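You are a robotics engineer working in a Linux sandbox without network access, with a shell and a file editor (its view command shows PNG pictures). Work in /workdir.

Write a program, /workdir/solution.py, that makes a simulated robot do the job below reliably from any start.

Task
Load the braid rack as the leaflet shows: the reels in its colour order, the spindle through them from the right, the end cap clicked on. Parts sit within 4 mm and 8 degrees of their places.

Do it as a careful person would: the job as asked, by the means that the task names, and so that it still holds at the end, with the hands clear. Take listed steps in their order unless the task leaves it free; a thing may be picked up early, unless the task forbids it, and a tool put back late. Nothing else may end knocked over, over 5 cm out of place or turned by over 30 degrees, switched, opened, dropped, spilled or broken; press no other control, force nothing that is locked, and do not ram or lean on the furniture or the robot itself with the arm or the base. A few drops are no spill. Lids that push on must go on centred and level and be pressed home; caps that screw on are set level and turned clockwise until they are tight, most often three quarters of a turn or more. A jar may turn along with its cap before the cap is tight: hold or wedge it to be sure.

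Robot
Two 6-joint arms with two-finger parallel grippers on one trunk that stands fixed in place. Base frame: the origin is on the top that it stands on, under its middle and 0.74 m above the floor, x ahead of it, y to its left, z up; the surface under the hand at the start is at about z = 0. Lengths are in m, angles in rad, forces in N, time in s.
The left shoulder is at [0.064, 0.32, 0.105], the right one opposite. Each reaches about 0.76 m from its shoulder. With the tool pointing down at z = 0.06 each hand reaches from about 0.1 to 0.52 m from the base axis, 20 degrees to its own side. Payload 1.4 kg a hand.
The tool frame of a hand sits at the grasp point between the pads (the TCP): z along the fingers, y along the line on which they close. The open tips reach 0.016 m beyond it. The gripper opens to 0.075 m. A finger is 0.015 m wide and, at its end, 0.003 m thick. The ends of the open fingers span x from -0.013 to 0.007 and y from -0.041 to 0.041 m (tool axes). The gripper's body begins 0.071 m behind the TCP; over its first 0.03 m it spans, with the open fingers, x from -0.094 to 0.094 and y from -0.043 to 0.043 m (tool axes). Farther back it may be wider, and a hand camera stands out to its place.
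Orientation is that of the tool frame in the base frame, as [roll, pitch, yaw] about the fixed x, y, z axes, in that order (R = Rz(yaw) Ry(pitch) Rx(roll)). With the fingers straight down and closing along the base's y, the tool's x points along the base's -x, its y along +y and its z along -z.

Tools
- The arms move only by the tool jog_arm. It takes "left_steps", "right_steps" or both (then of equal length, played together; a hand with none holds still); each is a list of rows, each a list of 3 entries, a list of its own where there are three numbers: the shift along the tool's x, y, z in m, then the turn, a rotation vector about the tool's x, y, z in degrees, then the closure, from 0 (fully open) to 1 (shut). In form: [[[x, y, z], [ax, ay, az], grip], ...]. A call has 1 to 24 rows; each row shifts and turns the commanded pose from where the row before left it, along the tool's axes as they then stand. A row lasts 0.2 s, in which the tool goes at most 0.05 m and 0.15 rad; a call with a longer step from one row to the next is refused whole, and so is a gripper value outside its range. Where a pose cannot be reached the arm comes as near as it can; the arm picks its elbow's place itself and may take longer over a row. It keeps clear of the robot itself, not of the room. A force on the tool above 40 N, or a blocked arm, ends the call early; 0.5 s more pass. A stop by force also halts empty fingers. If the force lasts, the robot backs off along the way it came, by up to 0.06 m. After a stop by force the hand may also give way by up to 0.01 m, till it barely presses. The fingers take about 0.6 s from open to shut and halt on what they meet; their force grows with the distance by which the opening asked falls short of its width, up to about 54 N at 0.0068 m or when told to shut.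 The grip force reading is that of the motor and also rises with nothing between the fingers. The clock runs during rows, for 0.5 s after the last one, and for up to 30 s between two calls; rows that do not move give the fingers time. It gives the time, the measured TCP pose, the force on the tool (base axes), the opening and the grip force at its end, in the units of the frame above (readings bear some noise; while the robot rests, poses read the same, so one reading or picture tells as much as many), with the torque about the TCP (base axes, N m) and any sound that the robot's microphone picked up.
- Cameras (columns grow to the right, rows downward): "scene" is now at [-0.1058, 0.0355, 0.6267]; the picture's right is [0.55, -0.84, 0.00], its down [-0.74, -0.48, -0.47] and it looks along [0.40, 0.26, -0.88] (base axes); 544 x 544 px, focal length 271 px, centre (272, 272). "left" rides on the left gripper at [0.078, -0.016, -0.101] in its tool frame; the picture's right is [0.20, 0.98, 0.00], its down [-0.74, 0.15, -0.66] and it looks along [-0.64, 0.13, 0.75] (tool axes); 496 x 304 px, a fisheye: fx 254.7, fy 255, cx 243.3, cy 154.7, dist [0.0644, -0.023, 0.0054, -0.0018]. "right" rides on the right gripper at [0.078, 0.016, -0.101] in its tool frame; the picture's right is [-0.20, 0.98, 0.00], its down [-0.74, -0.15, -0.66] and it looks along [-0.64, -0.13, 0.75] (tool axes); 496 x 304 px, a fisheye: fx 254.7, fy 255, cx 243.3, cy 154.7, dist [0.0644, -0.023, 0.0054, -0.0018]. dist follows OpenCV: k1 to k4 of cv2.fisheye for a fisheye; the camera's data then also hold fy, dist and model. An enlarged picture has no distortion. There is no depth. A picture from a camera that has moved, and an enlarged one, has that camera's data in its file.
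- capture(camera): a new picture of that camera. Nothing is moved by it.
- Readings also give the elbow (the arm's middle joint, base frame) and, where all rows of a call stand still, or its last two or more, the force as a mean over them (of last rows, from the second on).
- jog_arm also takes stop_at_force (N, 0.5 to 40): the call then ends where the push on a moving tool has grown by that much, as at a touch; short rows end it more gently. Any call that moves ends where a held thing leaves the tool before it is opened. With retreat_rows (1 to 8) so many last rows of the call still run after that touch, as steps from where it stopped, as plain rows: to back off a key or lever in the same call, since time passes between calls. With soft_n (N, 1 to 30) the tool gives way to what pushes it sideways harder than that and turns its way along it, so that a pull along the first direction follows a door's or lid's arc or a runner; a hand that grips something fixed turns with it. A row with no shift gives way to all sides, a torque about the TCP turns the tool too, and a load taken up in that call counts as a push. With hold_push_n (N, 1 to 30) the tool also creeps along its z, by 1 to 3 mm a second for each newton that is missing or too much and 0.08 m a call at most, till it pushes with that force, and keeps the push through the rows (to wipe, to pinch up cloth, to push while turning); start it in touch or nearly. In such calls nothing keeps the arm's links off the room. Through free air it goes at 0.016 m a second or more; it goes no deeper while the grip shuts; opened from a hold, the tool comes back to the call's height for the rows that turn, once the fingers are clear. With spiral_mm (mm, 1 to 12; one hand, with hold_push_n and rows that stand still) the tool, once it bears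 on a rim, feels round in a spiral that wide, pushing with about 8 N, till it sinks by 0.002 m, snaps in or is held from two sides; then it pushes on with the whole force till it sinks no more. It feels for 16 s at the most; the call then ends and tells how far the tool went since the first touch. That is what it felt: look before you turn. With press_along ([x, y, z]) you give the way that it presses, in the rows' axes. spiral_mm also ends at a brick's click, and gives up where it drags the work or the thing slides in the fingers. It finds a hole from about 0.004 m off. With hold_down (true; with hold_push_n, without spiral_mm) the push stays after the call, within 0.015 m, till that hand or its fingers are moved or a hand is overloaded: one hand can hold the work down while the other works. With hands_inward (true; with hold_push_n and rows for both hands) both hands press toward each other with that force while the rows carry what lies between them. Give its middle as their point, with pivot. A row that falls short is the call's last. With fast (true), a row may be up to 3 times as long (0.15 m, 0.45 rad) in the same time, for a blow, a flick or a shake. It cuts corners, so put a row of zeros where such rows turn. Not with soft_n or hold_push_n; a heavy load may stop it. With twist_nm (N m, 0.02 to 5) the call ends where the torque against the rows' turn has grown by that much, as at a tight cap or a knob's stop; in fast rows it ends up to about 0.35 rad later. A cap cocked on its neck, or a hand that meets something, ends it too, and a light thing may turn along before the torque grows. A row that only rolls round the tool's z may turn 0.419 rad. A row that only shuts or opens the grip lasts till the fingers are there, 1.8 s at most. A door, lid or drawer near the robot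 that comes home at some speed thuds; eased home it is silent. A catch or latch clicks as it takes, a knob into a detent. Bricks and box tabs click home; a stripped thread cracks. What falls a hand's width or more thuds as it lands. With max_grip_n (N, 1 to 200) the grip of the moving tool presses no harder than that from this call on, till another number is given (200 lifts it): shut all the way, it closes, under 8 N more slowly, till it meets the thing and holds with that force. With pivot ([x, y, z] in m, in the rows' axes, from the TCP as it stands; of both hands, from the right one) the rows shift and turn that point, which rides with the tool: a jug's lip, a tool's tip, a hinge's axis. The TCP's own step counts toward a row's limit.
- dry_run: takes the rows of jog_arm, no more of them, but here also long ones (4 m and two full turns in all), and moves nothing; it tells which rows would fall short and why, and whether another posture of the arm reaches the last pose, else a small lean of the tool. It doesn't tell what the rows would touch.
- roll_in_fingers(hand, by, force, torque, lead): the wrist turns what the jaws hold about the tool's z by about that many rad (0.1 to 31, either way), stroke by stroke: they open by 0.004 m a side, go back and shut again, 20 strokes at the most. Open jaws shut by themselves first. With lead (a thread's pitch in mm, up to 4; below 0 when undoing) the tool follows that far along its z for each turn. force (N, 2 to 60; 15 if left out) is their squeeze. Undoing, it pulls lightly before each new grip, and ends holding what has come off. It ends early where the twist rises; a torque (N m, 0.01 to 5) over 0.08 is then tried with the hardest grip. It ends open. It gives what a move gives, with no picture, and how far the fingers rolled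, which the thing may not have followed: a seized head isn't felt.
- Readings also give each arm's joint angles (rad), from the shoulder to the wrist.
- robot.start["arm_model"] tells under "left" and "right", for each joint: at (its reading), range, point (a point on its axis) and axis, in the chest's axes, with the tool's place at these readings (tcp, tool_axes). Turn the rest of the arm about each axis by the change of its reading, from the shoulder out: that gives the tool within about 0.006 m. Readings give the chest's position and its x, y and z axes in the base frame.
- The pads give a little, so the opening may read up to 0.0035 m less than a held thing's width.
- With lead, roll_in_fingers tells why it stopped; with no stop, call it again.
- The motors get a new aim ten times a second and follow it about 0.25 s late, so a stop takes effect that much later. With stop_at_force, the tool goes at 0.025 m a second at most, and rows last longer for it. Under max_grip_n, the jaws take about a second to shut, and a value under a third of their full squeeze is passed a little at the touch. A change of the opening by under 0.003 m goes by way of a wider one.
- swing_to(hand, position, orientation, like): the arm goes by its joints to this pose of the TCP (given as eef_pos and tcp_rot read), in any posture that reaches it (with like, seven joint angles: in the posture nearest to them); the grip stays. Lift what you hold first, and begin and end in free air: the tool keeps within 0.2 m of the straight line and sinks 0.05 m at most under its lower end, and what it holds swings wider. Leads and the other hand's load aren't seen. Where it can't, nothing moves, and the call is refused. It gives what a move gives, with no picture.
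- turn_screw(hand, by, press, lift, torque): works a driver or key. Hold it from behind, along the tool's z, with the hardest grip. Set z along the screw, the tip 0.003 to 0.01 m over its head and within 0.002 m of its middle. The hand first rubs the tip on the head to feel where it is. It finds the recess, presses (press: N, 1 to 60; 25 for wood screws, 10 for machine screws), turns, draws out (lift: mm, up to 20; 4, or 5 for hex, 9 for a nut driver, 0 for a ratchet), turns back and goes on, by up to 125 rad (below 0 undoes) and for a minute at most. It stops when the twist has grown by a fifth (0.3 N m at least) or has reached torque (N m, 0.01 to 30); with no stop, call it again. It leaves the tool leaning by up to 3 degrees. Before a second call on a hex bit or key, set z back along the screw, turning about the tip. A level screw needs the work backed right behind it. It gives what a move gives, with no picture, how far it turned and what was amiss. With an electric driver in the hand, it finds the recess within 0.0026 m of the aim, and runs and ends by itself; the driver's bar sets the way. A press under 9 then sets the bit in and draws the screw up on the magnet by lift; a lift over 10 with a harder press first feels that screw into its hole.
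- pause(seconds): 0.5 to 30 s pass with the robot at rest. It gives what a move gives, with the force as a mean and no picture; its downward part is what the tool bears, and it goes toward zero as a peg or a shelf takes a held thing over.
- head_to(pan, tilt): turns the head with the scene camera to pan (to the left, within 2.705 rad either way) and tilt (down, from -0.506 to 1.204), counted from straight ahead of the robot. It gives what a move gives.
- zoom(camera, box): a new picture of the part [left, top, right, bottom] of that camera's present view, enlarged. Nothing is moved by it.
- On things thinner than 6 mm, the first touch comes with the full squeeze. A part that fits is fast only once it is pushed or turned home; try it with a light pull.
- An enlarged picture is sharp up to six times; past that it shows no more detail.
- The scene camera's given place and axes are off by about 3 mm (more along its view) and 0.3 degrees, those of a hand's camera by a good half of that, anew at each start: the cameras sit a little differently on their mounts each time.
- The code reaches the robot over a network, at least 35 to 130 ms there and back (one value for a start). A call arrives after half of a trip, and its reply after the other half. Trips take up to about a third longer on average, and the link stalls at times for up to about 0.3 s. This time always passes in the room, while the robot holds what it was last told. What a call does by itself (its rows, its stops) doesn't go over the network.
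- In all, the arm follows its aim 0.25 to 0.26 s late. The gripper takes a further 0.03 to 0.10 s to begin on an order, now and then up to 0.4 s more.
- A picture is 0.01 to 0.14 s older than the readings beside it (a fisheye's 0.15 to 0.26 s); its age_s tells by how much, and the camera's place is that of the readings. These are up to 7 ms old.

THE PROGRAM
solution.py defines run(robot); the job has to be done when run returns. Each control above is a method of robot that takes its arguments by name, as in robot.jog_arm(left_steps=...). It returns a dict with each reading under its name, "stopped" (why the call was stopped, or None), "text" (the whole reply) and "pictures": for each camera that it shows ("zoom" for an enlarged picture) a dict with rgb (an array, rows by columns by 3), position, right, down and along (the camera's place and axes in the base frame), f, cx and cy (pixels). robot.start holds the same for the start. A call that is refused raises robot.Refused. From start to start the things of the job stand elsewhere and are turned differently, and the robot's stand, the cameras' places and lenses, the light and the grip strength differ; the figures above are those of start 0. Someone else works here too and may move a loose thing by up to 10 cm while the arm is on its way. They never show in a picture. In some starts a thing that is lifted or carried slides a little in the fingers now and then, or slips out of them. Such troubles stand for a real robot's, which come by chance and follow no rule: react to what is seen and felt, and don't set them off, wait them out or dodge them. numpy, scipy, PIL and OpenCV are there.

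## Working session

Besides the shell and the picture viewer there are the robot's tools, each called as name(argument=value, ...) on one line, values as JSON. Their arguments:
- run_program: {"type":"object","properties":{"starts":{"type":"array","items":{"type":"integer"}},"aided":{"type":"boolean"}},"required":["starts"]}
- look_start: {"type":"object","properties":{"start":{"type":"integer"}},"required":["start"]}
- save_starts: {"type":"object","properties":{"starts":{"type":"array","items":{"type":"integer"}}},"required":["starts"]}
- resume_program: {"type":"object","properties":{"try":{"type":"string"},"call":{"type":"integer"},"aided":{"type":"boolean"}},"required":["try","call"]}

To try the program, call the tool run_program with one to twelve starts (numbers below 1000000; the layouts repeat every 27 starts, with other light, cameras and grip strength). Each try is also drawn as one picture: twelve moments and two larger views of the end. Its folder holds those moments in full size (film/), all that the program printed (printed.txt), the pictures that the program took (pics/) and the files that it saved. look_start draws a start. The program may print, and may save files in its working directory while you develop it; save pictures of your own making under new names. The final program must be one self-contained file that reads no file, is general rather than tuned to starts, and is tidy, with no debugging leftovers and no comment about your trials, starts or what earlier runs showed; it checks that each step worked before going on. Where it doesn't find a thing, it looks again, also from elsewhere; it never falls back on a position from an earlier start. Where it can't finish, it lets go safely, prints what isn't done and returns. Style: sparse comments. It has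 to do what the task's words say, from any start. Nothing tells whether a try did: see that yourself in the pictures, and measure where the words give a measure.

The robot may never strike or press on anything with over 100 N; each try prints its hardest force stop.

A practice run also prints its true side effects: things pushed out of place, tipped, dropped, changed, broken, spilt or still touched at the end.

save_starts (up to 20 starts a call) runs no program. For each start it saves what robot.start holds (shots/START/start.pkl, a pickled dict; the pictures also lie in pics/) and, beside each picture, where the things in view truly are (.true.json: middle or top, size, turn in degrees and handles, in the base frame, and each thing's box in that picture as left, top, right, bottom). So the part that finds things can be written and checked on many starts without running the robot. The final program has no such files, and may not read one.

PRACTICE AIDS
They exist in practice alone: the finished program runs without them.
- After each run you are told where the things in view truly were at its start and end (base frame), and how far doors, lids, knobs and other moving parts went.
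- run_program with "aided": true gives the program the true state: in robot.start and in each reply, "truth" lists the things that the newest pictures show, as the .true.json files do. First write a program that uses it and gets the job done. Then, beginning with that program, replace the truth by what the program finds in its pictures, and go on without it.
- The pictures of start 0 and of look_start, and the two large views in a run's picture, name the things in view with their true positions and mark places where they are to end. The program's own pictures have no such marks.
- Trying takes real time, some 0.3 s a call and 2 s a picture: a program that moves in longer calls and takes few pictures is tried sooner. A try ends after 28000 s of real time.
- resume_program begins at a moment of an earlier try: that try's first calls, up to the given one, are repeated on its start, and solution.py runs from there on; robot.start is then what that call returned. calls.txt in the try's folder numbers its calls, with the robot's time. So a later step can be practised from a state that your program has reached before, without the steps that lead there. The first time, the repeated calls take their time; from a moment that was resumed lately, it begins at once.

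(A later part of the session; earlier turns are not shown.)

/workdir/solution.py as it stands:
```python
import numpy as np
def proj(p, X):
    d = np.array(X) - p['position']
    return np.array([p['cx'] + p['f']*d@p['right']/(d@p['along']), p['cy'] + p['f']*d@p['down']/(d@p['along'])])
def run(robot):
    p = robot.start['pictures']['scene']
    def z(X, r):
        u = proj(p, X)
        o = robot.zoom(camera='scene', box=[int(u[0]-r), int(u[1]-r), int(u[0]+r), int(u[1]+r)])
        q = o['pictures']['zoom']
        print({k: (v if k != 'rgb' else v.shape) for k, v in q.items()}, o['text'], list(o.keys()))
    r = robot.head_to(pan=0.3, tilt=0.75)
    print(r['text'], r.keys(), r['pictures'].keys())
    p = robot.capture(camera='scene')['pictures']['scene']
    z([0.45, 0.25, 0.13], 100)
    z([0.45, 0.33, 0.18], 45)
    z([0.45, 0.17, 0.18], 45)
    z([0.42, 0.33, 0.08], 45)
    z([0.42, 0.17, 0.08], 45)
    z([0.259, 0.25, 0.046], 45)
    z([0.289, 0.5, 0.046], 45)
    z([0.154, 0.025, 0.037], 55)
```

```bash
cd /workdir; ls -R runs/003_start0; cat runs/003_start0/calls.txt; head -c 1500 runs/003_start0/printed.txt; python3 -c "
from PIL import Image
import numpy as np,glob
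fs=sorted(glob.glob('runs/003_start0/pics/*zoom*.png'));print(fs)
ims=[np.array(Image.open(f).convert('RGB')) for f in fs]
Image.fromarray(np.vstack([np.hstack(ims[1:3]),np.hstack(ims[3:5])])).save('m.png')
Image.fromarray(np.vstack([np.hstack([ims[0],ims[5]]),np.hstack(ims[6:8])])).save('m2.png')
"
```

```text
runs/003_start0:
calls.txt
film
film.png
pics
printed.txt
solution.py

runs/003_start0/film:
00_0s.png
01_0s.png
02_0s.png
03_1s.png
04_1s.png
05_1s.png
06_1s.png
07_1s.png
08_1s.png
09_2s.png
10_2s.png
11_2s.png

runs/003_start0/pics:
000_left.json
000_left.png
000_right.json
000_right.png
000_scene.json
000_scene.png
002_scene.json
002_scene.png
003_zoom.json
003_zoom.png
004_zoom.json
004_zoom.png
005_zoom.json
005_zoom.png
006_zoom.json
006_zoom.png
007_zoom.json
007_zoom.png
008_zoom.json
008_zoom.png
009_zoom.json
009_zoom.png
010_zoom.json
010_zoom.png
1 1.3 s head_to
2 1.4 s capture
3 1.5 s zoom
4 1.6 s zoom
5 1.7 s zoom
6 1.7 s zoom
7 1.8 s zoom
8 1.9 s zoom
9 2.0 s zoom
10 2.1 s zoom
time_s: 1.3
left_eef_pos: [0.0869, 0.642, 0.1306]
left_tcp_rot: [3.134, 0.0, -3.131]
left_wrist_force: [0.8, -0.3, 0.2]
left_ft_torque: [0.01, -0.02, 0.0]
left_finger_gap: 0.0751
left_gripper_force: 0.0
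left_joint angles: [-1.367, 0.291, 0.0, 1.468, 1.375, 1.573, -1.356]
left_elbow: [0.0814, 0.3948, 0.3566]
right_eef_pos: [0.3992, -0.2965, 0.1308]
right_tcp_rot: [3.133, 0.007, 3.135]
right_wrist_force: [-0.1, -0.5, -0.8]
right_ft_torque: [0.0, 0.01, -0.03]
right_finger_gap: 0.0749
right_gripper_force: 0.1
right_joint angles: [0.005, 0.433, 0.0, 1.272, 1.431, 1.562, 0.012]
right_elbow: [0.1905, -0.2998, 0.3458]
chest position: [-0.0001, -0.0, 0.105]
chest axes: [[1.0, 0.0, 0.0], [0.0, 1.0, 0.0], [0.0, 0.0, 1.0]]
head pan, tilt: [0.3, 0.749] dict_keys(['stopped', 'text', 'time_s', 'left_eef_pos', 'left_tcp_rot', 'left_wrist_force', 'left_ft_torque', 'left_finger_gap', 'left_gripper_force', 'left_joint angles', 'left_elbow', 'right_eef_pos', 'right_tcp_rot', 'right_wrist_force', 'right_ft_torque', 'right_finger_gap', 'right_gripper_force', 'right_joint angles', 'right_elbow', 'chest position', 'chest axes', 'head pan, tilt', 'pictures']) dict_keys([])
{'position': array([-0.0808,  0.0246,  0.651 ]), 'right': array([ 0.2963, -0.9551,  0.    ]), 'down': array([-0.6505, -0.2018, -0.7322]), 'along': array([ 0.6993,  0.217 , -0.6811]), 'f': 736.3, 'cx': 329.1, 'cy': 282.9, 'age_s': 0.022, 'rgb': (544, 544, 3)} 2.72 times; it has an f, cx and cy of its own ['stopped', 'text', '2.72 ti['runs/003_start0/pics/003_zoom.png', 'runs/003_start0/pics/004_zoom.png', 'runs/003_start0/pics/005_zoom.png', 'runs/003_start0/pics/006_zoom.png', 'runs/003_start0/pics/007_zoom.png', 'runs/003_start0/pics/008_zoom.png', 'runs/003_start0/pics/009_zoom.png', 'runs/003_start0/pics/010_zoom.png']
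```

View /workdir/m.png

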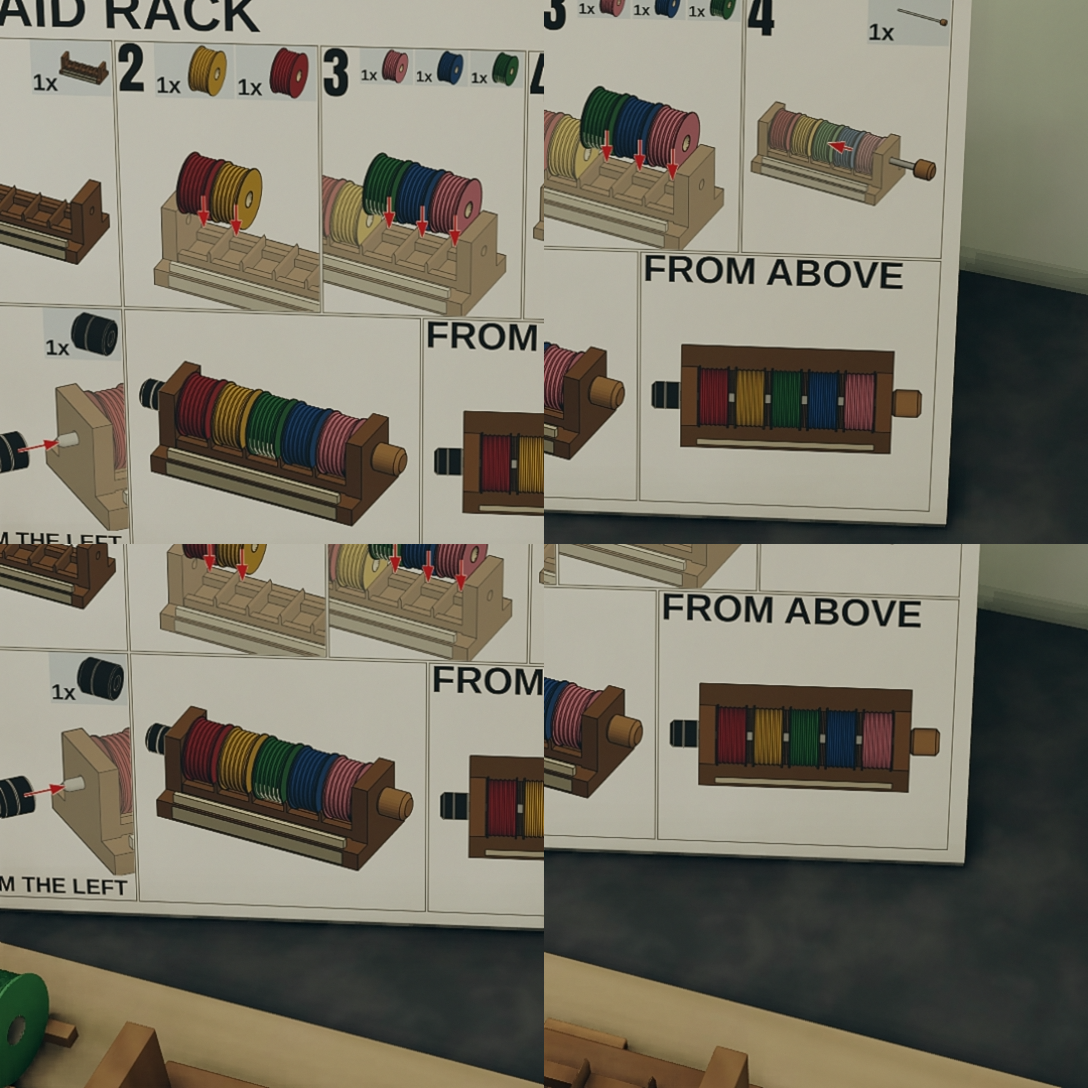

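View /workdir/m2.png

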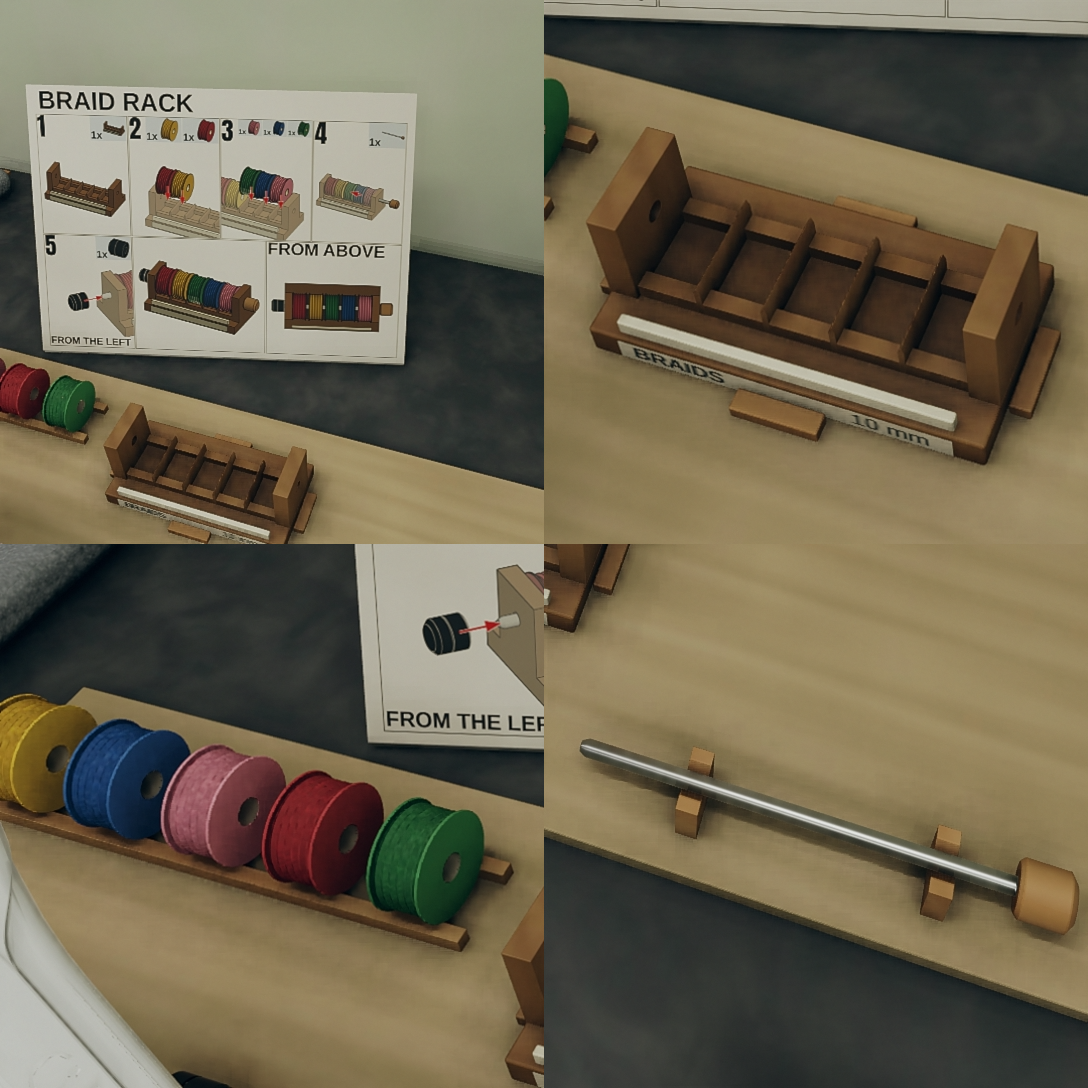

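```bash
cd /workdir; mkdir -p dev; cat > dev/base0.py <<'E'
import numpy as np, pickle, time
from scipy.spatial.transform import Rotation as Rot
np.set_printoptions(precision=4, suppress=True, linewidth=160)
LOG=[]
def pose(r, h):
    return np.array(r[h+'_eef_pos']), Rot.from_euler('xyz', r[h+'_tcp_rot']).as_matrix()
def down(az, tilt=0):
    a=np.radians(az); x=np.array([np.cos(a),np.sin(a),0]); z=np.array([0,0,-1.]); y=np.cross(z,x)
    return np.c_[x,y,z]@Rot.from_rotvec([0,-np.radians(tilt),0]).as_matrix()
class Arm:
    def __init__(s, robot, h):
        s.robot=robot; s.h=h; s.p,s.R=pose(robot.start,h); s.g=0; s.r=robot.start
    def rows(s,p,R,g,step=0.04,n=None):
        rv=Rot.from_matrix(s.R.T@R).as_rotvec()
        n=n or max(1,int(np.ceil(max(np.linalg.norm(p-s.p)/step,np.linalg.norm(rv)/0.14))))
        d=(p-s.p)/n; out=[]
        for i in range(n):
            out.append([(s.R.T@d).tolist(),np.degrees(rv/n).tolist(),g])
            s.R=s.R@Rot.from_rotvec(rv/n).as_matrix(); s.p=s.p+d
        return out
    def send(s,rows,tag='',**k):
        for i in range(0,len(rows),24):
            s.r=s.robot.jog_arm(**{s.h+'_steps':rows[i:i+24]},**k)
        p,R=pose(s.r,s.h)
        LOG.append(dict(h=s.h,tag=tag,p=s.p.copy(),R=s.R.copy(),r={a:b for a,b in s.r.items() if a!='pictures'}))
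        print(tag,s.h,'t',s.r['time_s'],'cmd',s.p,'err mm',np.round((p-s.p)*1000,1),'deg',np.round(np.degrees(Rot.from_matrix(R@s.R.T).as_rotvec()),1),'F',s.r[s.h+'_wrist_force'],'gap',s.r[s.h+'_finger_gap'],s.r['stopped'] or '')
        return s.r
    def go(s,p=None,R=None,g=None,step=0.04,tag='',**k):
        p=s.p if p is None else np.array(p,float); R=s.R if R is None else R
        if g is not None: s.g=g
        return s.send(s.rows(p,R,s.g,step),tag,**k)
def proj(p, X):
    d = np.array(X) - p['position']
    return np.array([p['cx'] + p['f']*d@p['right']/(d@p['along']), p['cy'] + p['f']*d@p['down']/(d@p['along'])])
def zoom(robot,p,X,r,cam='scene'):
    u = proj(p, X)
    return robot.zoom(camera=cam, box=[int(u[0]-r), int(u[1]-r), int(u[0]+r), int(u[1]+r)])['pictures']['zoom']
def save():
    pickle.dump(LOG,open('log.pkl','wb'))
E
cat > dev/e1.py <<'E'
def run(robot):
    L=Arm(robot,'left'); R=Arm(robot,'right')
    p=robot.start['pictures']['scene']
    r=L.go(tag='zero'); print(r['text']); print(r['pictures'].keys())
    L.go(tag='zero'); L.go(tag='zero')
    L.go(L.p+[0,0,0.05])
    L.go([0.26,0.45,0.18],down(270))
    L.go([0.26,0.25,0.14])
    L.go(tag='zero')
    robot.capture(camera='left')
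    o=robot.zoom(camera='left',box=[148,20,348,220]); print({k: (v if k != 'rgb' else v.shape) for k, v in o['pictures']['zoom'].items()})
    o=robot.zoom(camera='left',box=[0,0,496,304]); print({k: (v if k != 'rgb' else v.shape) for k, v in o['pictures']['zoom'].items()})
    robot.capture(camera='scene')
    zoom(robot,p,[0.26,0.25,0.14],60)
    for ax in range(3):
        for d in [2]*5+[-2]*8+[2]*3:
            v=np.zeros(3); v[ax]=d/1000
            L.go(L.p+v,tag=f'ax{ax} {d}')
    save()
E
cat dev/base0.py dev/e1.py > solution.py
```

```text
(no output)
```

run_program(starts=[0])

```text
start 0: the program ran to its end; ended at 47 s after 60 calls; force stops 0; side effects: none; picture: runs/004_start0/film.png
truly, at the start (base frame, m): braid reel middle [0.289, 0.475, 0.041], turned 145.0 degrees; braid reel middle [0.289, 0.64, 0.041], turned 145.0 degrees; braid reel middle [0.289, 0.42, 0.041], turned 145.0 degrees; braid reel middle [0.289, 0.585, 0.041], turned 145.0 degrees; braid reel middle [0.289, 0.53, 0.041], turned 145.0 degrees; steel spindle middle [0.154, 0.025, 0.037], turned -83.0 degrees; end cap middle [0.154, 0.45, 0.033], turned 90.0 degrees; fabric bolt middle [0.414, -0.31, 0.02], turned -89.0 degrees; fabric bolt middle [0.414, 0.81, 0.02], turned -91.0 degrees; braid board middle [0.239, 0.25, 0.02], turned -90.0 degrees; braid rack middle [0.259, 0.25, 0.046], turned -90.0 degrees
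truly, at the end (base frame, m): braid reel middle [0.289, 0.475, 0.041], turned 145.0 degrees; braid reel middle [0.289, 0.64, 0.041], turned 145.0 degrees; braid reel middle [0.289, 0.42, 0.041], turned 145.0 degrees; braid reel middle [0.289, 0.585, 0.041], turned 145.0 degrees; braid reel middle [0.289, 0.53, 0.041], turned 145.0 degrees; steel spindle middle [0.154, 0.025, 0.037], turned -83.0 degrees; end cap middle [0.154, 0.45, 0.033], turned 90.0 degrees; braid rack middle [0.259, 0.25, 0.046], turned -90.0 degrees; fabric bolt middle [0.414, -0.31, 0.02], turned -89.0 degrees; braid board middle [0.239, 0.25, 0.02], turned -90.0 degrees; braid leaflet middle [0.516, 0.337, 0.133], turned -75.0 degrees
.5  -0.5 -13.9] deg [-0.1  0.2 -0.4] F [1.1, 1.0, 1.0] gap 0.0751 
ax1 -2 left t 32.0 cmd [0.26  0.244 0.14 ] err mm [ -2.5  -0.6 -13.9] deg [-0.1  0.2 -0.5] F [-2.1, 0.7, -0.4] gap 0.0751 
ax1 2 left t 32.7 cmd [0.26  0.246 0.14 ] err mm [ -2.1  -1.5 -13.9] deg [-0.1  0.2 -0.1] F [-1.2, 0.1, -0.8] gap 0.0751 
ax1 2 left t 33.5 cmd [0.26  0.248 0.14 ] err mm [ -1.5  -1.4 -14.1] deg [-0.1  0.2  0.4] F [-0.3, -0.8, -0.5] gap 0.0751 
ax1 2 left t 34.3 cmd [0.26 0.25 0.14] err mm [ -1.3  -1.5 -14. ] deg [-0.1  0.2  0.6] F [-0.8, 0.6, -0.4] gap 0.0751 
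ax2 2 left t 35.1 cmd [0.26  0.25  0.142] err mm [ -0.9  -1.1 -15.2] deg [-0.1 -0.   0.5] F [-0.9, -0.6, -1.1] gap 0.0751 
ax2 2 left t 35.8 cmd [0.26  0.25  0.144] err mm [  0.5  -1.4 -14.5] deg [-0.1 -0.3  0.4] F [-0.7, 0.0, -0.8] gap 0.0751 
ax2 2 left t 36.6 cmd [0.26  0.25  0.146] err mm [  1.2  -1.2 -14.2] deg [-0.1 -0.4  0.5] F [-1.9, -0.7, -1.2] gap 0.0751 
ax2 2 left t 37.4 cmd [0.26  0.25  0.148] err mm [  1.4  -1.9 -13.9] deg [-0.1 -0.4  0.3] F [-0.8, 0.3, -1.1] gap 0.0751 
ax2 2 left t 38.2 cmd [0.26 0.25 0.15] err mm [  0.9  -1.3 -14.2] deg [-0.1 -0.3  0.4] F [-0.6, 0.0, -0.9] gap 0.0751 
ax2 -2 left t 39.0 cmd [0.26  0.25  0.148] err mm [ -0.6  -1.1 -13.4] deg [-0.1  0.1  0.5] F [0.7, -0.7, 0.9] gap 0.0751 
ax2 -2 left t 39.7 cmd [0.26  0.25  0.146] err mm [ -2.1  -1.2 -13. ] deg [-0.   0.3  0.4] F [1.3, -0.8, 1.3] gap 0.0751 
ax2 -2 left t 40.5 cmd [0.26  0.25  0.144] err mm [ -1.9  -1.7 -13.1] deg [-0.   0.3  0.3] F [0.5, 0.1, 1.4] gap 0.0751 
ax2 -2 left t 41.4 cmd [0.26  0.25  0.142] err mm [ -0.8  -1.7 -12.2] deg [-0.1  0.1  0.3] F [0.3, -0.1, 0.7] gap 0.0751 
ax2 -2 left t 42.2 cmd [0.26 0.25 0.14] err mm [ -1.2  -1.6 -12.6] deg [-0.   0.2  0.4] F [0.9, 0.2, 0.6] gap 0.0751 
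ax2 -2 left t 43.0 cmd [0.26  0.25  0.138] err mm [ -1.4  -1.8 -12. ] deg [-0.   0.3  0.3] F [-0.1, -0.1, -0.1] gap 0.0751 
ax2 -2 left t 43.7 cmd [0.26  0.25  0.136] err mm [ -1.7  -1.2 -12.7] deg [-0.   0.3  0.4] F [0.0, 0.0, 0.7] gap 0.0751 
ax2 -2 left t 44.5 cmd [0.26  0.25  0.134] err mm [ -1.9  -1.1 -13.8] deg [-0.   0.4  0.5] F [1.2, -0.6, 0.6] gap 0.0751 
ax2 2 left t 45.3 cmd [0.26  0.25  0.136] err mm [ -0.3  -1.7 -14.3] deg [-0.1 -0.1  0.3] F [-1.0, -0.4, -0.3] gap 0.0751 
ax2 2 left t 46.1 cmd [0.26  0.25  0.138] err mm [  0.9  -1.5 -14.7] deg [-0.1 -0.3  0.4] F [-0.4, 0.1, -0.1] gap 0.0751 
ax2 2 left t 46.9 cmd [0.26 0.25 0.14] err mm [  0.5  -1.3 -15.1] deg [-0.1 -0.2  0.5] F [-0.6, -1.0, -1.3] gap 0.0751
```

```bash
cd /workdir; cut -c1-170 runs/004_start0/printed.txt | head -62; ls runs/004_start0/pics | head -30; ls runs/004_start0/pics | wc -l
```

```text
zero left t 0.8 cmd [0.087  0.6419 0.1305] err mm [-0.1  0.1  0.1] deg [0. 0. 0.] F [0.8, -0.3, 0.2] gap 0.0751 
time_s: 0.8
left_eef_pos: [0.0869, 0.642, 0.1306]
left_tcp_rot: [3.134, 0.0, -3.131]
left_wrist_force: [0.8, -0.3, 0.2]
left_mean force: [0.03, -0.36, -0.04]
left_ft_torque: [0.01, 0.03, 0.01]
left_finger_gap: 0.0751
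left_gripper_force: 0.1
left_joint angles: [-1.367, 0.291, 0.0, 1.468, 1.375, 1.573, -1.356]
left_elbow: [0.0791, 0.3925, 0.3558]
right_eef_pos: [0.3992, -0.2965, 0.1308]
right_tcp_rot: [3.133, 0.007, 3.135]
right_wrist_force: [-0.2, 0.1, -0.8]
right_mean force: [-0.26, 0.28, 0.08]
right_ft_torque: [0.04, 0.02, -0.02]
right_finger_gap: 0.0749
right_gripper_force: 0.2
right_joint angles: [0.005, 0.433, 0.0, 1.272, 1.431, 1.562, 0.012]
right_elbow: [0.1905, -0.2998, 0.3458]
left joints allow a turn about the tool's z of: [0.524, -3.491]
chest position: [-0.0001, -0.0, 0.105]
chest axes: [[1.0, 0.0, 0.0], [0.0, 1.0, 0.0], [0.0, 0.0, 1.0]]
head pan, tilt: [0.579, 1.077]
dict_keys([])
zero left t 1.6 cmd [0.087  0.6419 0.1305] err mm [-0.1  0.1  0.1] deg [0. 0. 0.] F [0.2, 0.3, -0.6] gap 0.0751 
zero left t 2.4 cmd [0.087  0.6419 0.1305] err mm [-0.1  0.1  0.1] deg [0. 0. 0.] F [-0.5, 0.0, -0.6] gap 0.0751 
 left t 3.4 cmd [0.087  0.6419 0.1805] err mm [  0.3   3.3 -11.4] deg [ 0.9 -0.2  0.1] F [-0.5, -2.3, -1.5] gap 0.0751 
 left t 6.3 cmd [0.26 0.45 0.18] err mm [ -3.3  -1.4 -13.6] deg [-0.2  0.  -2.4] F [1.5, 1.3, 1.3] gap 0.0751 
 left t 8.1 cmd [0.26 0.25 0.14] err mm [ -3.5   0.  -13. ] deg [-0.2  0.5 -2. ] F [1.6, 0.0, 0.5] gap 0.0751 
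zero left t 8.9 cmd [0.26 0.25 0.14] err mm [ -1.7  -1.2 -13.5] deg [-0.1  0.3 -0.5] F [0.9, -0.2, 1.2] gap 0.0751 
{'position': array([0.2733, 0.1707, 0.2286]), 'right': array([-0.981 , -0.1938,  0.007 ]), 'down': array([-0.1417,  0.7407,  0.6567]), 'along': array([-0.1325,  0.6432, -
{'position': array([0.2733, 0.1707, 0.2286]), 'right': array([-0.981 , -0.1938,  0.007 ]), 'down': array([-0.1417,  0.7407,  0.6567]), 'along': array([-0.1325,  0.6432, -
ax0 2 left t 10.2 cmd [0.262 0.25  0.14 ] err mm [ -3.4  -1.5 -13.6] deg [-0.1  0.4 -0.4] F [-1.3, -0.3, -0.1] gap 0.0751 
ax0 2 left t 10.9 cmd [0.264 0.25  0.14 ] err mm [ -3.4  -0.8 -13.8] deg [-0.1  0.4 -0.3] F [-0.6, 0.0, -2.0] gap 0.0751 
ax0 2 left t 11.7 cmd [0.266 0.25  0.14 ] err mm [ -4.1  -1.  -13.7] deg [-0.1  0.4 -0.3] F [-1.8, 0.4, -0.7] gap 0.0751 
ax0 2 left t 12.5 cmd [0.268 0.25  0.14 ] err mm [ -3.2  -1.3 -14.3] deg [-0.1  0.4 -0.3] F [-1.1, -0.1, -0.5] gap 0.0751 
ax0 2 left t 13.3 cmd [0.27 0.25 0.14] err mm [ -2.9  -1.  -13.2] deg [-0.1  0.2 -0.3] F [-1.2, -0.6, -0.7] gap 0.0751 
ax0 -2 left t 14.1 cmd [0.268 0.25  0.14 ] err mm [ -2.   -0.9 -14. ] deg [-0.1  0.3 -0.3] F [0.6, 0.0, 1.6] gap 0.0751 
ax0 -2 left t 14.8 cmd [0.266 0.25  0.14 ] err mm [ -0.4  -1.1 -13.4] deg [-0.1  0.1 -0.3] F [0.6, -0.2, 0.8] gap 0.0751 
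ax0 -2 left t 15.6 cmd [0.264 0.25  0.14 ] err mm [  0.2  -1.2 -12.8] deg [-0.1 -0.2 -0.4] F [1.3, 0.7, 0.4] gap 0.0751 
ax0 -2 left t 16.4 cmd [0.262 0.25  0.14 ] err mm [  0.4  -1.8 -13.5] deg [-0.1 -0.2 -0.5] F [0.2, 0.2, 0.4] gap 0.0751 
ax0 -2 left t 17.2 cmd [0.26 0.25 0.14] err mm [  0.4  -1.5 -13.7] deg [-0.1 -0.3 -0.4] F [0.8, -0.5, 1.0] gap 0.0751 
ax0 -2 left t 17.9 cmd [0.258 0.25  0.14 ] err mm [  1.2  -1.7 -13. ] deg [-0.1 -0.4 -0.4] F [1.7, 0.1, 0.9] gap 0.0751 
ax0 -2 left t 18.7 cmd [0.256 0.25  0.14 ] err mm [  1.4  -1.5 -13.8] deg [-0.1 -0.3 -0.4] F [0.9, 0.3, 0.5] gap 0.0751 
ax0 -2 left t 19.5 cmd [0.254 0.25  0.14 ] err mm [  1.1  -1.6 -13.1] deg [-0.1 -0.3 -0.4] F [1.6, 0.5, 1.5] gap 0.0751 
ax0 2 left t 20.3 cmd [0.256 0.25  0.14 ] err mm [ -1.   -1.9 -13.1] deg [-0.1 -0.3 -0.4] F [0.4, 1.0, -0.8] gap 0.0751 
ax0 2 left t 21.1 cmd [0.258 0.25  0.14 ] err mm [ -2.7  -1.8 -14.3] deg [-0.1  0.1 -0.4] F [-1.9, 0.1, 0.2] gap 0.0751 
ax0 2 left t 21.8 cmd [0.26 0.25 0.14] err mm [ -3.4  -1.1 -14.3] deg [-0.1  0.3 -0.2] F [-0.9, 0.0, -1.5] gap 0.0751 
ax1 2 left t 22.6 cmd [0.26  0.252 0.14 ] err mm [ -3.2  -1.5 -14.5] deg [-0.1  0.2  0.2] F [-0.5, -0.9, -0.2] gap 0.0751 
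ax1 2 left t 23.4 cmd [0.26  0.254 0.14 ] err mm [ -1.9  -1.1 -13.8] deg [-0.1  0.1  0.6] F [-0.4, 0.1, -0.3] gap 0.0751 
ax1 2 left t 24.2 cmd [0.26  0.256 0.14 ] err mm [ -2.1  -1.4 -13.7] deg [-0.1  0.1  0.6] F [0.2, -0.4, -0.4] gap 0.0751 
ax1 2 left t 25.0 cmd [0.26  0.258 0.14 ] err mm [ -1.7  -0.5 -13.6] deg [-0.1  0.1  0.6] F [-0.3, -0.4, -0.7] gap 0.0751 
ax1 2 left t 25.8 cmd [0.26 0.26 0.14] err mm [ -1.8  -0.8 -13.6] deg [-0.1  0.1  0.6] F [0.5, -1.0, -1.3] gap 0.0751 
ax1 -2 left t 26.5 cmd [0.26  0.258 0.14 ] err mm [ -2.1  -0.3 -13.8] deg [-0.1  0.1 -0. ] F [-0.4, 0.5, -0.1] gap 0.0751 
ax1 -2 left t 27.3 cmd [0.26  0.256 0.14 ] err mm [ -2.6  -0.8 -13.9] deg [-0.1  0.2 -0.5] F [-1.9, 0.5, -2.1] gap 0.0751 
ax1 -2 left t 28.1 cmd [0.26  0.254 0.14 ] err mm [ -2.6  -0.8 -14.1] deg [-0.1  0.2 -0.5] F [-0.9, 0.7, -0.6] gap 0.0751 
ax1 -2 left t 28.9 cmd [0.26  0.252 0.14 ] err mm [ -2.5  -0.4 -14. ] deg [-0.1  0.2 -0.4] F [-1.3, 0.4, -1.3] gap 0.0751 
ax1 -2 left t 29.6 cmd [0.26 0.25 0.14] err mm [ -2.6  -1.  -14. ] deg [-0.1  0.2 -0.5] F [-0.6, 0.1, -0.7] gap 0.0751 
ax1 -2 left t 30.4 cmd [0.26  0.248 0.14 ] err mm [ -2.5  -1.  -13.8] deg [-0.1  0.2 -0.4] F [-0.1, 0.6, -0.9] gap 0.0751 
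ax1 -2 left t 31.2 cmd [0.26  0.246 0.14 ] err mm [ -2.5  -0.5 -13.9] deg [-0.1  0.2 -0.4] F [1.1, 1.0, 1.0] gap 0.0751 
ax1 -2 left t 32.0 cmd [0.26  0.244 0.14 ] err mm [ -2.5  -0.6 -13.9] deg [-0.1  0.2 -0.5] F [-2.1, 0.7, -0.4] gap 0.0751 
000_left.json
000_left.png
000_right.json
000_right.png
000_scene.json
000_scene.png
009_left.json
009_left.png
010_zoom.json
010_zoom.png
011_zoom.json
011_zoom.png
012_scene.json
012_scene.png
013_zoom.json
013_zoom.png
16
```

```bash
cd /workdir; cat runs/004_start0/pics/01[01]_zoom.json; cat > mont.py <<'E'
import sys,numpy as np
from PIL import Image
cols=int(sys.argv[1]); fs=sys.argv[2:]
ims=[Image.open(f).convert('RGB') for f in fs]
w=max(i.width for i in ims); h=max(i.height for i in ims)
M=Image.new('RGB',(w*cols,h*((len(ims)+cols-1)//cols)))
for k,i in enumerate(ims): M.paste(i,(w*(k%cols),h*(k//cols)))
M.save('/workdir/m.png')
E
cd runs/004_start0/pics; python3 /workdir/mont.py 2 009_left.png 010_zoom.png 011_zoom.png 013_zoom.png
```

```text
{"position": [0.2733, 0.1707, 0.2286], "right": [-0.981, -0.1938, 0.007], "down": [-0.1417, 0.7407, 0.6567], "along": [-0.1325, 0.6432, -0.7541], "f": 554.4, "cx": 234.8, "cy": 339.4, "age_s": 0.239}{"position": [0.2733, 0.1707, 0.2286], "right": [-0.981, -0.1938, 0.007], "down": [-0.1417, 0.7407, 0.6567], "along": [-0.1325, 0.6432, -0.7541], "f": 151.1, "cx": 237.8, "cy": 251.7, "age_s": 0.25}
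```

View /workdir/m.png

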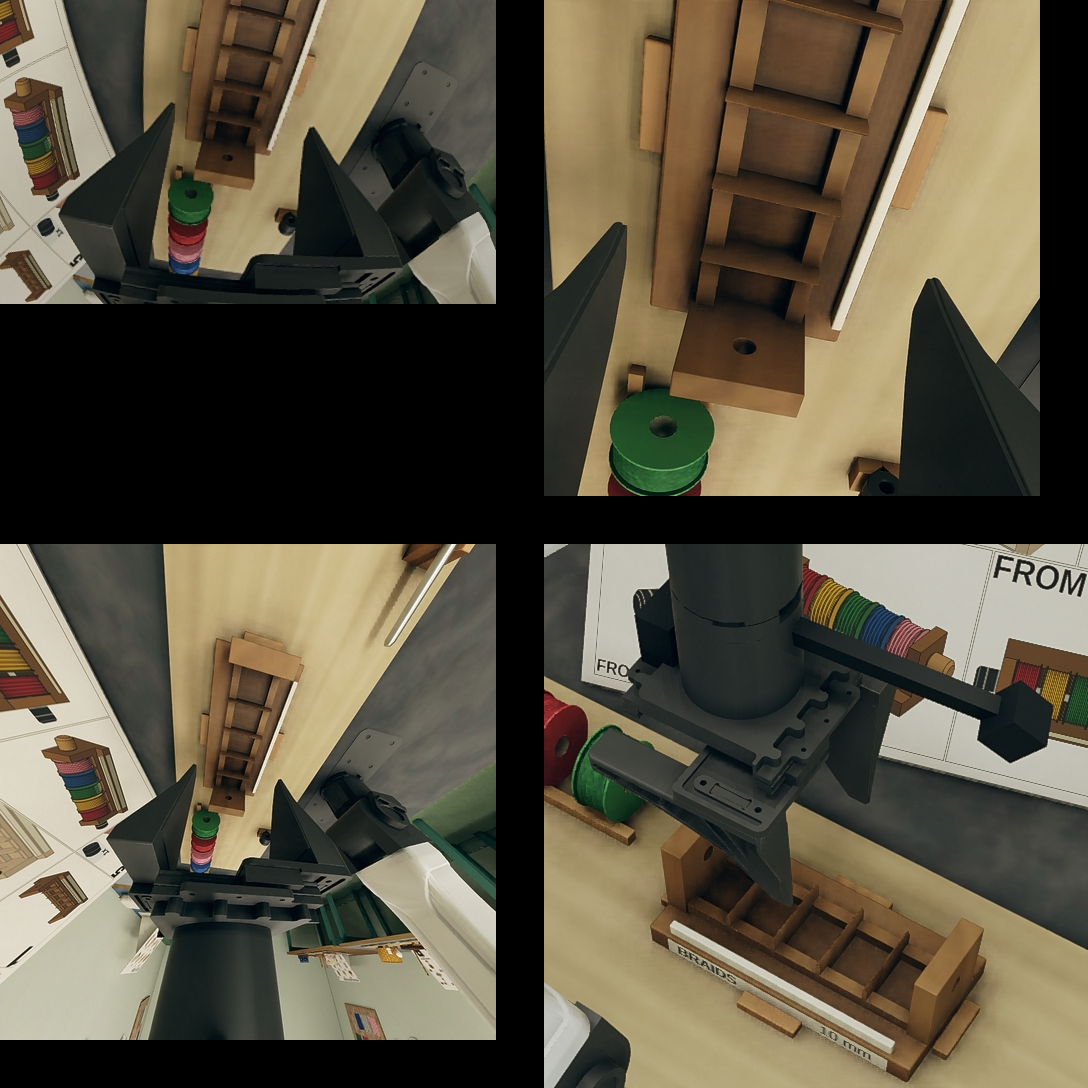

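```bash
cd /workdir; cat >> dev/base0.py <<'E'
def cam_in_tool(robot,h):
    p,R=pose(robot.start,h); c=robot.start['pictures'][h]
    return R.T@(c['position']-p), R.T@np.c_[c['right'],c['down'],c['along']]
def fish(c,d):
    th=np.arctan2(np.hypot(d[0],d[1]),d[2]); k=c['dist']
    td=th*(1+k[0]*th**2+k[1]*th**4+k[2]*th**6+k[3]*th**8); r=np.hypot(d[0],d[1])+1e-12
    return np.array([c['cx']+c['f']*td*d[0]/r,c['cy']+c['fy']*td*d[1]/r])
def view(robot,A,X,az,tilt,dist,half,up=0.2,move=True):
    ct,Rt=cam_in_tool(robot,A.h); R=down(az,tilt)
    d=np.array([0,-np.sin(up),np.cos(up)])
    p=np.array(X)-R@(Rt@d)*dist-R@ct
    print('view',X,az,tilt,'tcp',p)
    assert p[2]>0.05
    if move:
        A.go(np.r_[A.p[:2],max(0.17,A.p[2])]); A.go(np.r_[p[:2],max(0.17,p[2])],R)
    A.go(p+[0,0,0.013],R); A.send([[[0,0,0],[0,0,0],A.g]]*2)
    u=fish(robot.start['pictures'][A.h],d)
    for h in np.atleast_1d(half):
        robot.zoom(camera=A.h,box=[int(u[0]-h),max(0,int(u[1]-h)),int(u[0]+h),int(u[1]+h)])
E
cat > dev/e2.py <<'E'
def run(robot):
    L=Arm(robot,'left'); R=Arm(robot,'right')
    p=robot.start['pictures']['scene']
    rack=[0.259,0.25,0.04]
    view(robot,L,[0.289,0.53,0.04],180,0,0.24,[150])
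    view(robot,L,[0.289,0.42,0.04],270,0,0.2,[60])
    view(robot,L,[0.289,0.42,0.04],270,-35,0.2,[60])
    view(robot,L,[0.154,0.45,0.03],270,0,0.2,[50])
    view(robot,L,[0.154,0.45,0.03],270,-35,0.2,[50])
    view(robot,L,[0.154,0.45,0.03],180,-20,0.2,[50])
    view(robot,L,rack,180,0,0.25,[110])
    view(robot,L,rack,270,-35,0.25,[110])
    view(robot,L,rack,270,10,0.27,[100])
    view(robot,L,[0.259,0.16,0.05],270,20,0.2,[60])
    view(robot,L,rack,180,-25,0.25,[110])
    view(robot,L,rack,100,10,0.27,[100])
    view(robot,L,[0.259,0.34,0.05],90,20,0.2,[60])
    L.go(L.p+[0,0,0.05]); L.go([0.25,0.5,0.2],down(180))
    view(robot,R,[0.154,0.025,0.037],270,0,0.27,[110])
    view(robot,R,[0.154,0.025,0.037],270,-30,0.27,[110])
    view(robot,R,[0.165,-0.07,0.037],270,-30,0.2,[50])
    view(robot,R,[0.143,0.11,0.037],270,0,0.2,[50])
    save()
E
cat dev/base0.py dev/e2.py > solution.py
```

```text
(no output)
```

run_program(starts=[0])

```text
start 0: the program ran to its end; ended at 81 s after 87 calls; force stops 0; side effects: none; picture: runs/005_start0/film.png
truly, at the start (base frame, m): braid reel middle [0.289, 0.475, 0.041], turned 145.0 degrees; braid reel middle [0.289, 0.64, 0.041], turned 145.0 degrees; braid reel middle [0.289, 0.42, 0.041], turned 145.0 degrees; braid reel middle [0.289, 0.585, 0.041], turned 145.0 degrees; braid reel middle [0.289, 0.53, 0.041], turned 145.0 degrees; steel spindle middle [0.154, 0.025, 0.037], turned -83.0 degrees; end cap middle [0.154, 0.45, 0.033], turned 90.0 degrees; fabric bolt middle [0.414, -0.31, 0.02], turned -89.0 degrees; fabric bolt middle [0.414, 0.81, 0.02], turned -91.0 degrees; braid board middle [0.239, 0.25, 0.02], turned -90.0 degrees; braid rack middle [0.259, 0.25, 0.046], turned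 -90.0 degrees
truly, at the end (base frame, m): braid reel middle [0.289, 0.475, 0.041], turned 145.0 degrees; braid reel middle [0.289, 0.64, 0.041], turned 145.0 degrees; braid reel middle [0.289, 0.42, 0.041], turned 145.0 degrees; braid reel middle [0.289, 0.585, 0.041], turned 145.0 degrees; braid reel middle [0.289, 0.53, 0.041], turned 145.0 degrees; steel spindle middle [0.154, 0.025, 0.037], turned -83.0 degrees; end cap middle [0.154, 0.45, 0.033], turned 90.0 degrees; braid rack middle [0.259, 0.25, 0.046], turned -90.0 degrees; braid board middle [0.239, 0.25, 0.02], turned -90.0 degrees; fabric bolt middle [0.414, 0.81, 0.02], turned -91.0 degrees
[-21.2 -43.5  72.1] F [0.1, -0.1, 0.6] gap 0.0751 
 left t 60.9 cmd [0.2559 0.3816 0.1749] err mm [-92.7 194.4 -97.4] deg [-21.3 -44.1  73.1] F [-0.5, -0.4, 0.1] gap 0.0751 
 left t 63.9 cmd [0.25 0.5  0.2 ] err mm [-164.   103.6 -156.2] deg [-25.9 -55.1  70.2] F [9.3, 3.4, 10.3] gap 0.074 
view [0.154, 0.025, 0.037] 270 0 tcp [ 0.1426 -0.0267  0.173 ]
 right t 64.7 cmd [ 0.3992 -0.2967  0.17  ] err mm [  2.9   0.1 -14.6] deg [-0.  -1.1 -0. ] F [-2.4, 0.1, -1.1] gap 0.0749 
 right t 67.8 cmd [ 0.1426 -0.0267  0.173 ] err mm [ -2.1   2.4 -15.6] deg [ 0.5  0.1 -0.9] F [-0.7, -2.2, -1.7] gap 0.0749 
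 right t 68.5 cmd [ 0.1426 -0.0267  0.186 ] err mm [ -1.8   2.7 -15.4] deg [ 0.8 -0.1 -0.5] F [-0.4, -1.7, -0.6] gap 0.0749 
 right t 69.5 cmd [ 0.1426 -0.0267  0.186 ] err mm [ -1.9   1.1 -15. ] deg [ 0.4 -0.  -0.5] F [-1.0, -1.9, -0.8] gap 0.0749 
view [0.154, 0.025, 0.037] 270 -30 tcp [0.1426 0.0482 0.1806]
 right t 70.4 cmd [ 0.1426 -0.0267  0.186 ] err mm [ -1.9   1.1 -14.9] deg [ 0.4 -0.  -0.5] F [-1.2, -2.1, -0.5] gap 0.0749 
 right t 71.2 cmd [0.1426 0.0482 0.1806] err mm [ -1.8 -73.5 -10.1] deg [30.3 -0.1 -0.5] F [0.4, -1.8, -0.5] gap 0.0749 
 right t 72.0 cmd [0.1426 0.0482 0.1936] err mm [ -1.8 -73.9 -22.8] deg [30.3 -0.1 -0.5] F [-0.3, -0.6, -0.4] gap 0.0749 
 right t 72.9 cmd [0.1426 0.0482 0.1936] err mm [ -1.8 -74.1 -22.7] deg [30.3 -0.1 -0.5] F [-0.8, -0.3, -0.7] gap 0.0749 
view [0.165, -0.07, 0.037] 270 -30 tcp [ 0.1606 -0.0481  0.111 ]
 right t 73.8 cmd [0.1426 0.0482 0.1936] err mm [ -1.8 -74.1 -22.6] deg [30.3 -0.1 -0.5] F [0.0, -0.9, -0.6] gap 0.0749 
 right t 75.0 cmd [ 0.1606 -0.0481  0.17  ] err mm [ -5.5 -56.  -64.6] deg [28.6  0.3 -1.1] F [0.2, 0.6, 0.2] gap 0.0749 
 right t 76.0 cmd [ 0.1606 -0.0481  0.124 ] err mm [ -2.2 -32.  -58.5] deg [29.4  0.4  0.2] F [0.3, 1.3, -0.3] gap 0.0749 
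 right t 77.0 cmd [ 0.1606 -0.0481  0.124 ] err mm [ -1.1 -29.3 -59.3] deg [30.   0.2  0.2] F [0.4, 0.1, 0.9] gap 0.0749 
view [0.143, 0.11, 0.037] 270 0 tcp [0.1386 0.0919 0.112 ]
 right t 78.0 cmd [ 0.1606 -0.0481  0.17  ] err mm [ -0.9 -46.7 -70.3] deg [30.8 -0.4 -0.5] F [-0.3, 0.4, -0.3] gap 0.0749 
 right t 79.4 cmd [0.1386 0.0919 0.17  ] err mm [  2.3 -75.7  -1.3] deg [27.9 -0.7  0.5] F [1.8, 0.3, 0.2] gap 0.0749 
 right t 80.4 cmd [0.1386 0.0919 0.125 ] err mm [  0.3 -52.6   8.7] deg [28.7 -0.1  0.3] F [0.0, -0.2, 0.2] gap 0.0749 
 right t 81.4 cmd [0.1386 0.0919 0.125 ] err mm [  1.2 -48.9   9.7] deg [29.5 -0.3  0.4] F [0.5, 0.2, 1.1] gap 0.0749
```

```bash
cd /workdir; python3 - <<'E'
import pickle,numpy as np
from scipy.spatial.transform import Rotation as Rot
np.set_printoptions(precision=3,suppress=True,linewidth=200)
L=pickle.load(open('runs/005_start0/log.pkl','rb'))
for i,l in enumerate(L):
    r=l['r'];h=l['h']
    ex=[x for x in r['text'].split('\n') if not x.startswith(('left_','right_','chest','head','time_s',h+' joints allow'))]
    R=Rot.from_euler('xyz',r[h+'_tcp_rot']).as_matrix()
    if i%4==3 or ex: print(i,h[0],l['p'],np.round((r[h+'_eef_pos']-l['p'])*1000),np.round(np.degrees(Rot.from_matrix(R@l['R'].T).as_rotvec())),r[h+'_joint angles'],ex)
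E
```

```text
3 l [0.252 0.523 0.16 ] [ 0. -1.  2.] [-0.  0. -1.] [-0.756, 0.216, 0.0, 1.44, 1.494, 1.569, -0.766] []
7 l [0.292 0.402 0.125] [ 1. -1.  1.] [-0.  0. -0.] [-0.56, 0.014, 0.0, 1.808, 1.325, 1.566, 1.007] []
9 l [0.292 0.447 0.17 ] [  0. -34.  -3.] [29. -0.  1.] [-0.646, 0.093, 0.0, 1.587, 1.524, 1.484, 0.932] ['left hand out of reach, approached as far as the arm can: row 2 (row 2: joint 4 at its end (1 is at the shoulder); short by 0.01 m and 0.122 rad)']
11 l [0.292 0.447 0.123] [ -0. -13.   4.] [28.  0.  0.] [-0.705, 0.14, 0.0, 1.693, 1.382, 1.48, 0.869] []
15 l [0.157 0.432 0.115] [-2. -9. -4.] [28. -0.  1.] [-0.726, -0.686, 0.0, 2.342, 1.148, 1.932, 0.794] []
17 l [0.157 0.477 0.17 ] [ -1. -47.   3.] [37.  0.  1.] [-1.052, -0.29, 0.0, 1.873, 1.524, 1.588, 0.531] ['left hand out of reach, approached as far as the arm can: row 5 (row 5: joint 4 at its end (1 is at the shoulder); short by 0.009 m and 0.122 rad)']
19 l [0.157 0.477 0.113] [  0. -15.  17.] [37.  0.  1.] [-1.119, -0.195, 0.0, 1.976, 1.335, 1.585, 0.463] []
21 l [0.162 0.447 0.17 ] [ -3. -21.   1.] [ 19. -16.  82.] [-0.97, -0.278, 0.0, 1.873, 1.529, 1.632, 0.494] ['left hand out of reach, approached as far as the arm can: row 2 (row 2: joint 4 at its end (1 is at the shoulder); short by 0.002 m and 0.14 rad)']
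23 l [0.162 0.447 0.117] [-4. -2.  6.] [ 19. -16.  82.] [-1.026, -0.236, 0.0, 2.032, 1.328, 1.634, 0.435] []
27 l [0.217 0.242 0.169] [150. 211.  13.] [ 19. -16.  81.] [-0.394, 0.246, 0.0, 1.307, 1.435, 1.932, 1.016] []
31 l [0.267 0.282 0.172] [ 67. 221.  28.] [ 21. -15.  79.] [-0.876, -0.312, 0.0, 2.046, 0.824, 1.311, 2.047] []
33 l [0.269 0.176 0.17 ] [ 65. 327.  30.] [-16. -44.  67.] [-0.874, -0.312, 0.0, 2.046, 0.824, 1.311, 2.049] ['left hand out of reach, approached as far as the arm can: row 1 (row 1: joint 6 at its end (1 is at the shoulder); short by 0.017 m and 0.122 rad)']
35 l [0.269 0.176 0.175] [ 62. 328.  31.] [-16. -45.  67.] [-0.885, -0.319, 0.0, 2.03, 0.838, 1.307, 2.049] []
37 l [0.262 0.118 0.17 ] [ 73. 383.  40.] [-25. -51.  63.] [-0.871, -0.316, 0.0, 2.011, 0.852, 1.307, 2.049] ['left hand out of reach, approached as far as the arm can: row 1 (row 1: joint 6 at its end (1 is at the shoulder); short by 0.026 m and 0.07 rad)']
38 l [0.262 0.118 0.125] [ 75. 382.  81.] [-25. -50.  63.] [-0.862, -0.304, 0.0, 2.011, 0.853, 1.314, 2.047] ['left hand out of reach, approached as far as the arm can: row 1 (row 1: joint 6 at its end (1 is at the shoulder); short by 0.018 m and 0.0 rad)']
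39 l [0.262 0.118 0.125] [ 75. 382.  81.] [-25. -50.  63.] [-0.862, -0.304, 0.0, 2.011, 0.853, 1.314, 2.047] []
43 l [0.27  0.242 0.176] [-44. 312. -20.] [-25. -50.  64.] [-1.337, 0.347, 0.0, 1.47, 1.503, 0.806, -0.389] []
47 l [0.236 0.321 0.175] [-65. 236. -90.] [-24. -49.  64.] [-1.627, -0.08, 0.0, 2.262, 0.932, 0.504, -1.84] []
49 l [0.256 0.382 0.17 ] [-92. 187. -96.] [-22. -43.  73.] [-1.672, 0.038, 0.0, 2.217, 0.993, 0.471, -2.016] ['left hand out of reach, approached as far as the arm can: row 1 (row 1: joint 6 at its end (1 is at the shoulder); short by 0.013 m and 0.052 rad)']
51 l [0.256 0.382 0.125] [-61. 196. -82.] [-21. -43.  72.] [-1.55, 0.068, 0.0, 2.335, 0.611, 0.466, -1.778] []
54 r [ 0.399 -0.297  0.17 ] [  3.   0. -15.] [-0. -1. -0.] [0.005, 0.443, 0.0, 1.155, 1.517, 1.562, 0.012] ['right hand out of reach, approached as far as the arm can: row 1 (row 1: joint 4 at its end (1 is at the shoulder); short by 0.014 m and 0.0 rad)']
55 r [ 0.143 -0.027  0.173] [ -2.   2. -16.] [ 1.  0. -1.] [1.321, 0.222, 0.0, 1.449, 1.464, 1.567, -0.236] []
59 r [0.143 0.048 0.181] [ -2. -73. -10.] [30. -0. -1.] [1.321, 0.229, 0.0, 1.386, 1.52, 1.569, -0.241] ['right hand out of reach, approached as far as the arm can: row 1 (row 1: joint 4 at its end (1 is at the shoulder); short by 0.018 m and 0.122 rad)']
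60 r [0.143 0.048 0.194] [ -2. -74. -23.] [30. -0. -1.] [1.319, 0.229, 0.0, 1.386, 1.522, 1.569, -0.241] ['right hand out of reach, approached as far as the arm can: row 1 (row 1: joint 4 at its end (1 is at the shoulder); short by 0.011 m and 0.0 rad)']
63 r [ 0.161 -0.048  0.17 ] [ -5. -56. -65.] [29.  0. -1.] [1.19, -0.023, 0.0, 1.932, 1.262, 1.569, -0.365] []
67 r [0.139 0.092 0.17 ] [  2. -76.  -1.] [28. -1.  1.] [1.293, -0.059, 0.0, 1.737, 0.991, 1.45, -0.258] []
```

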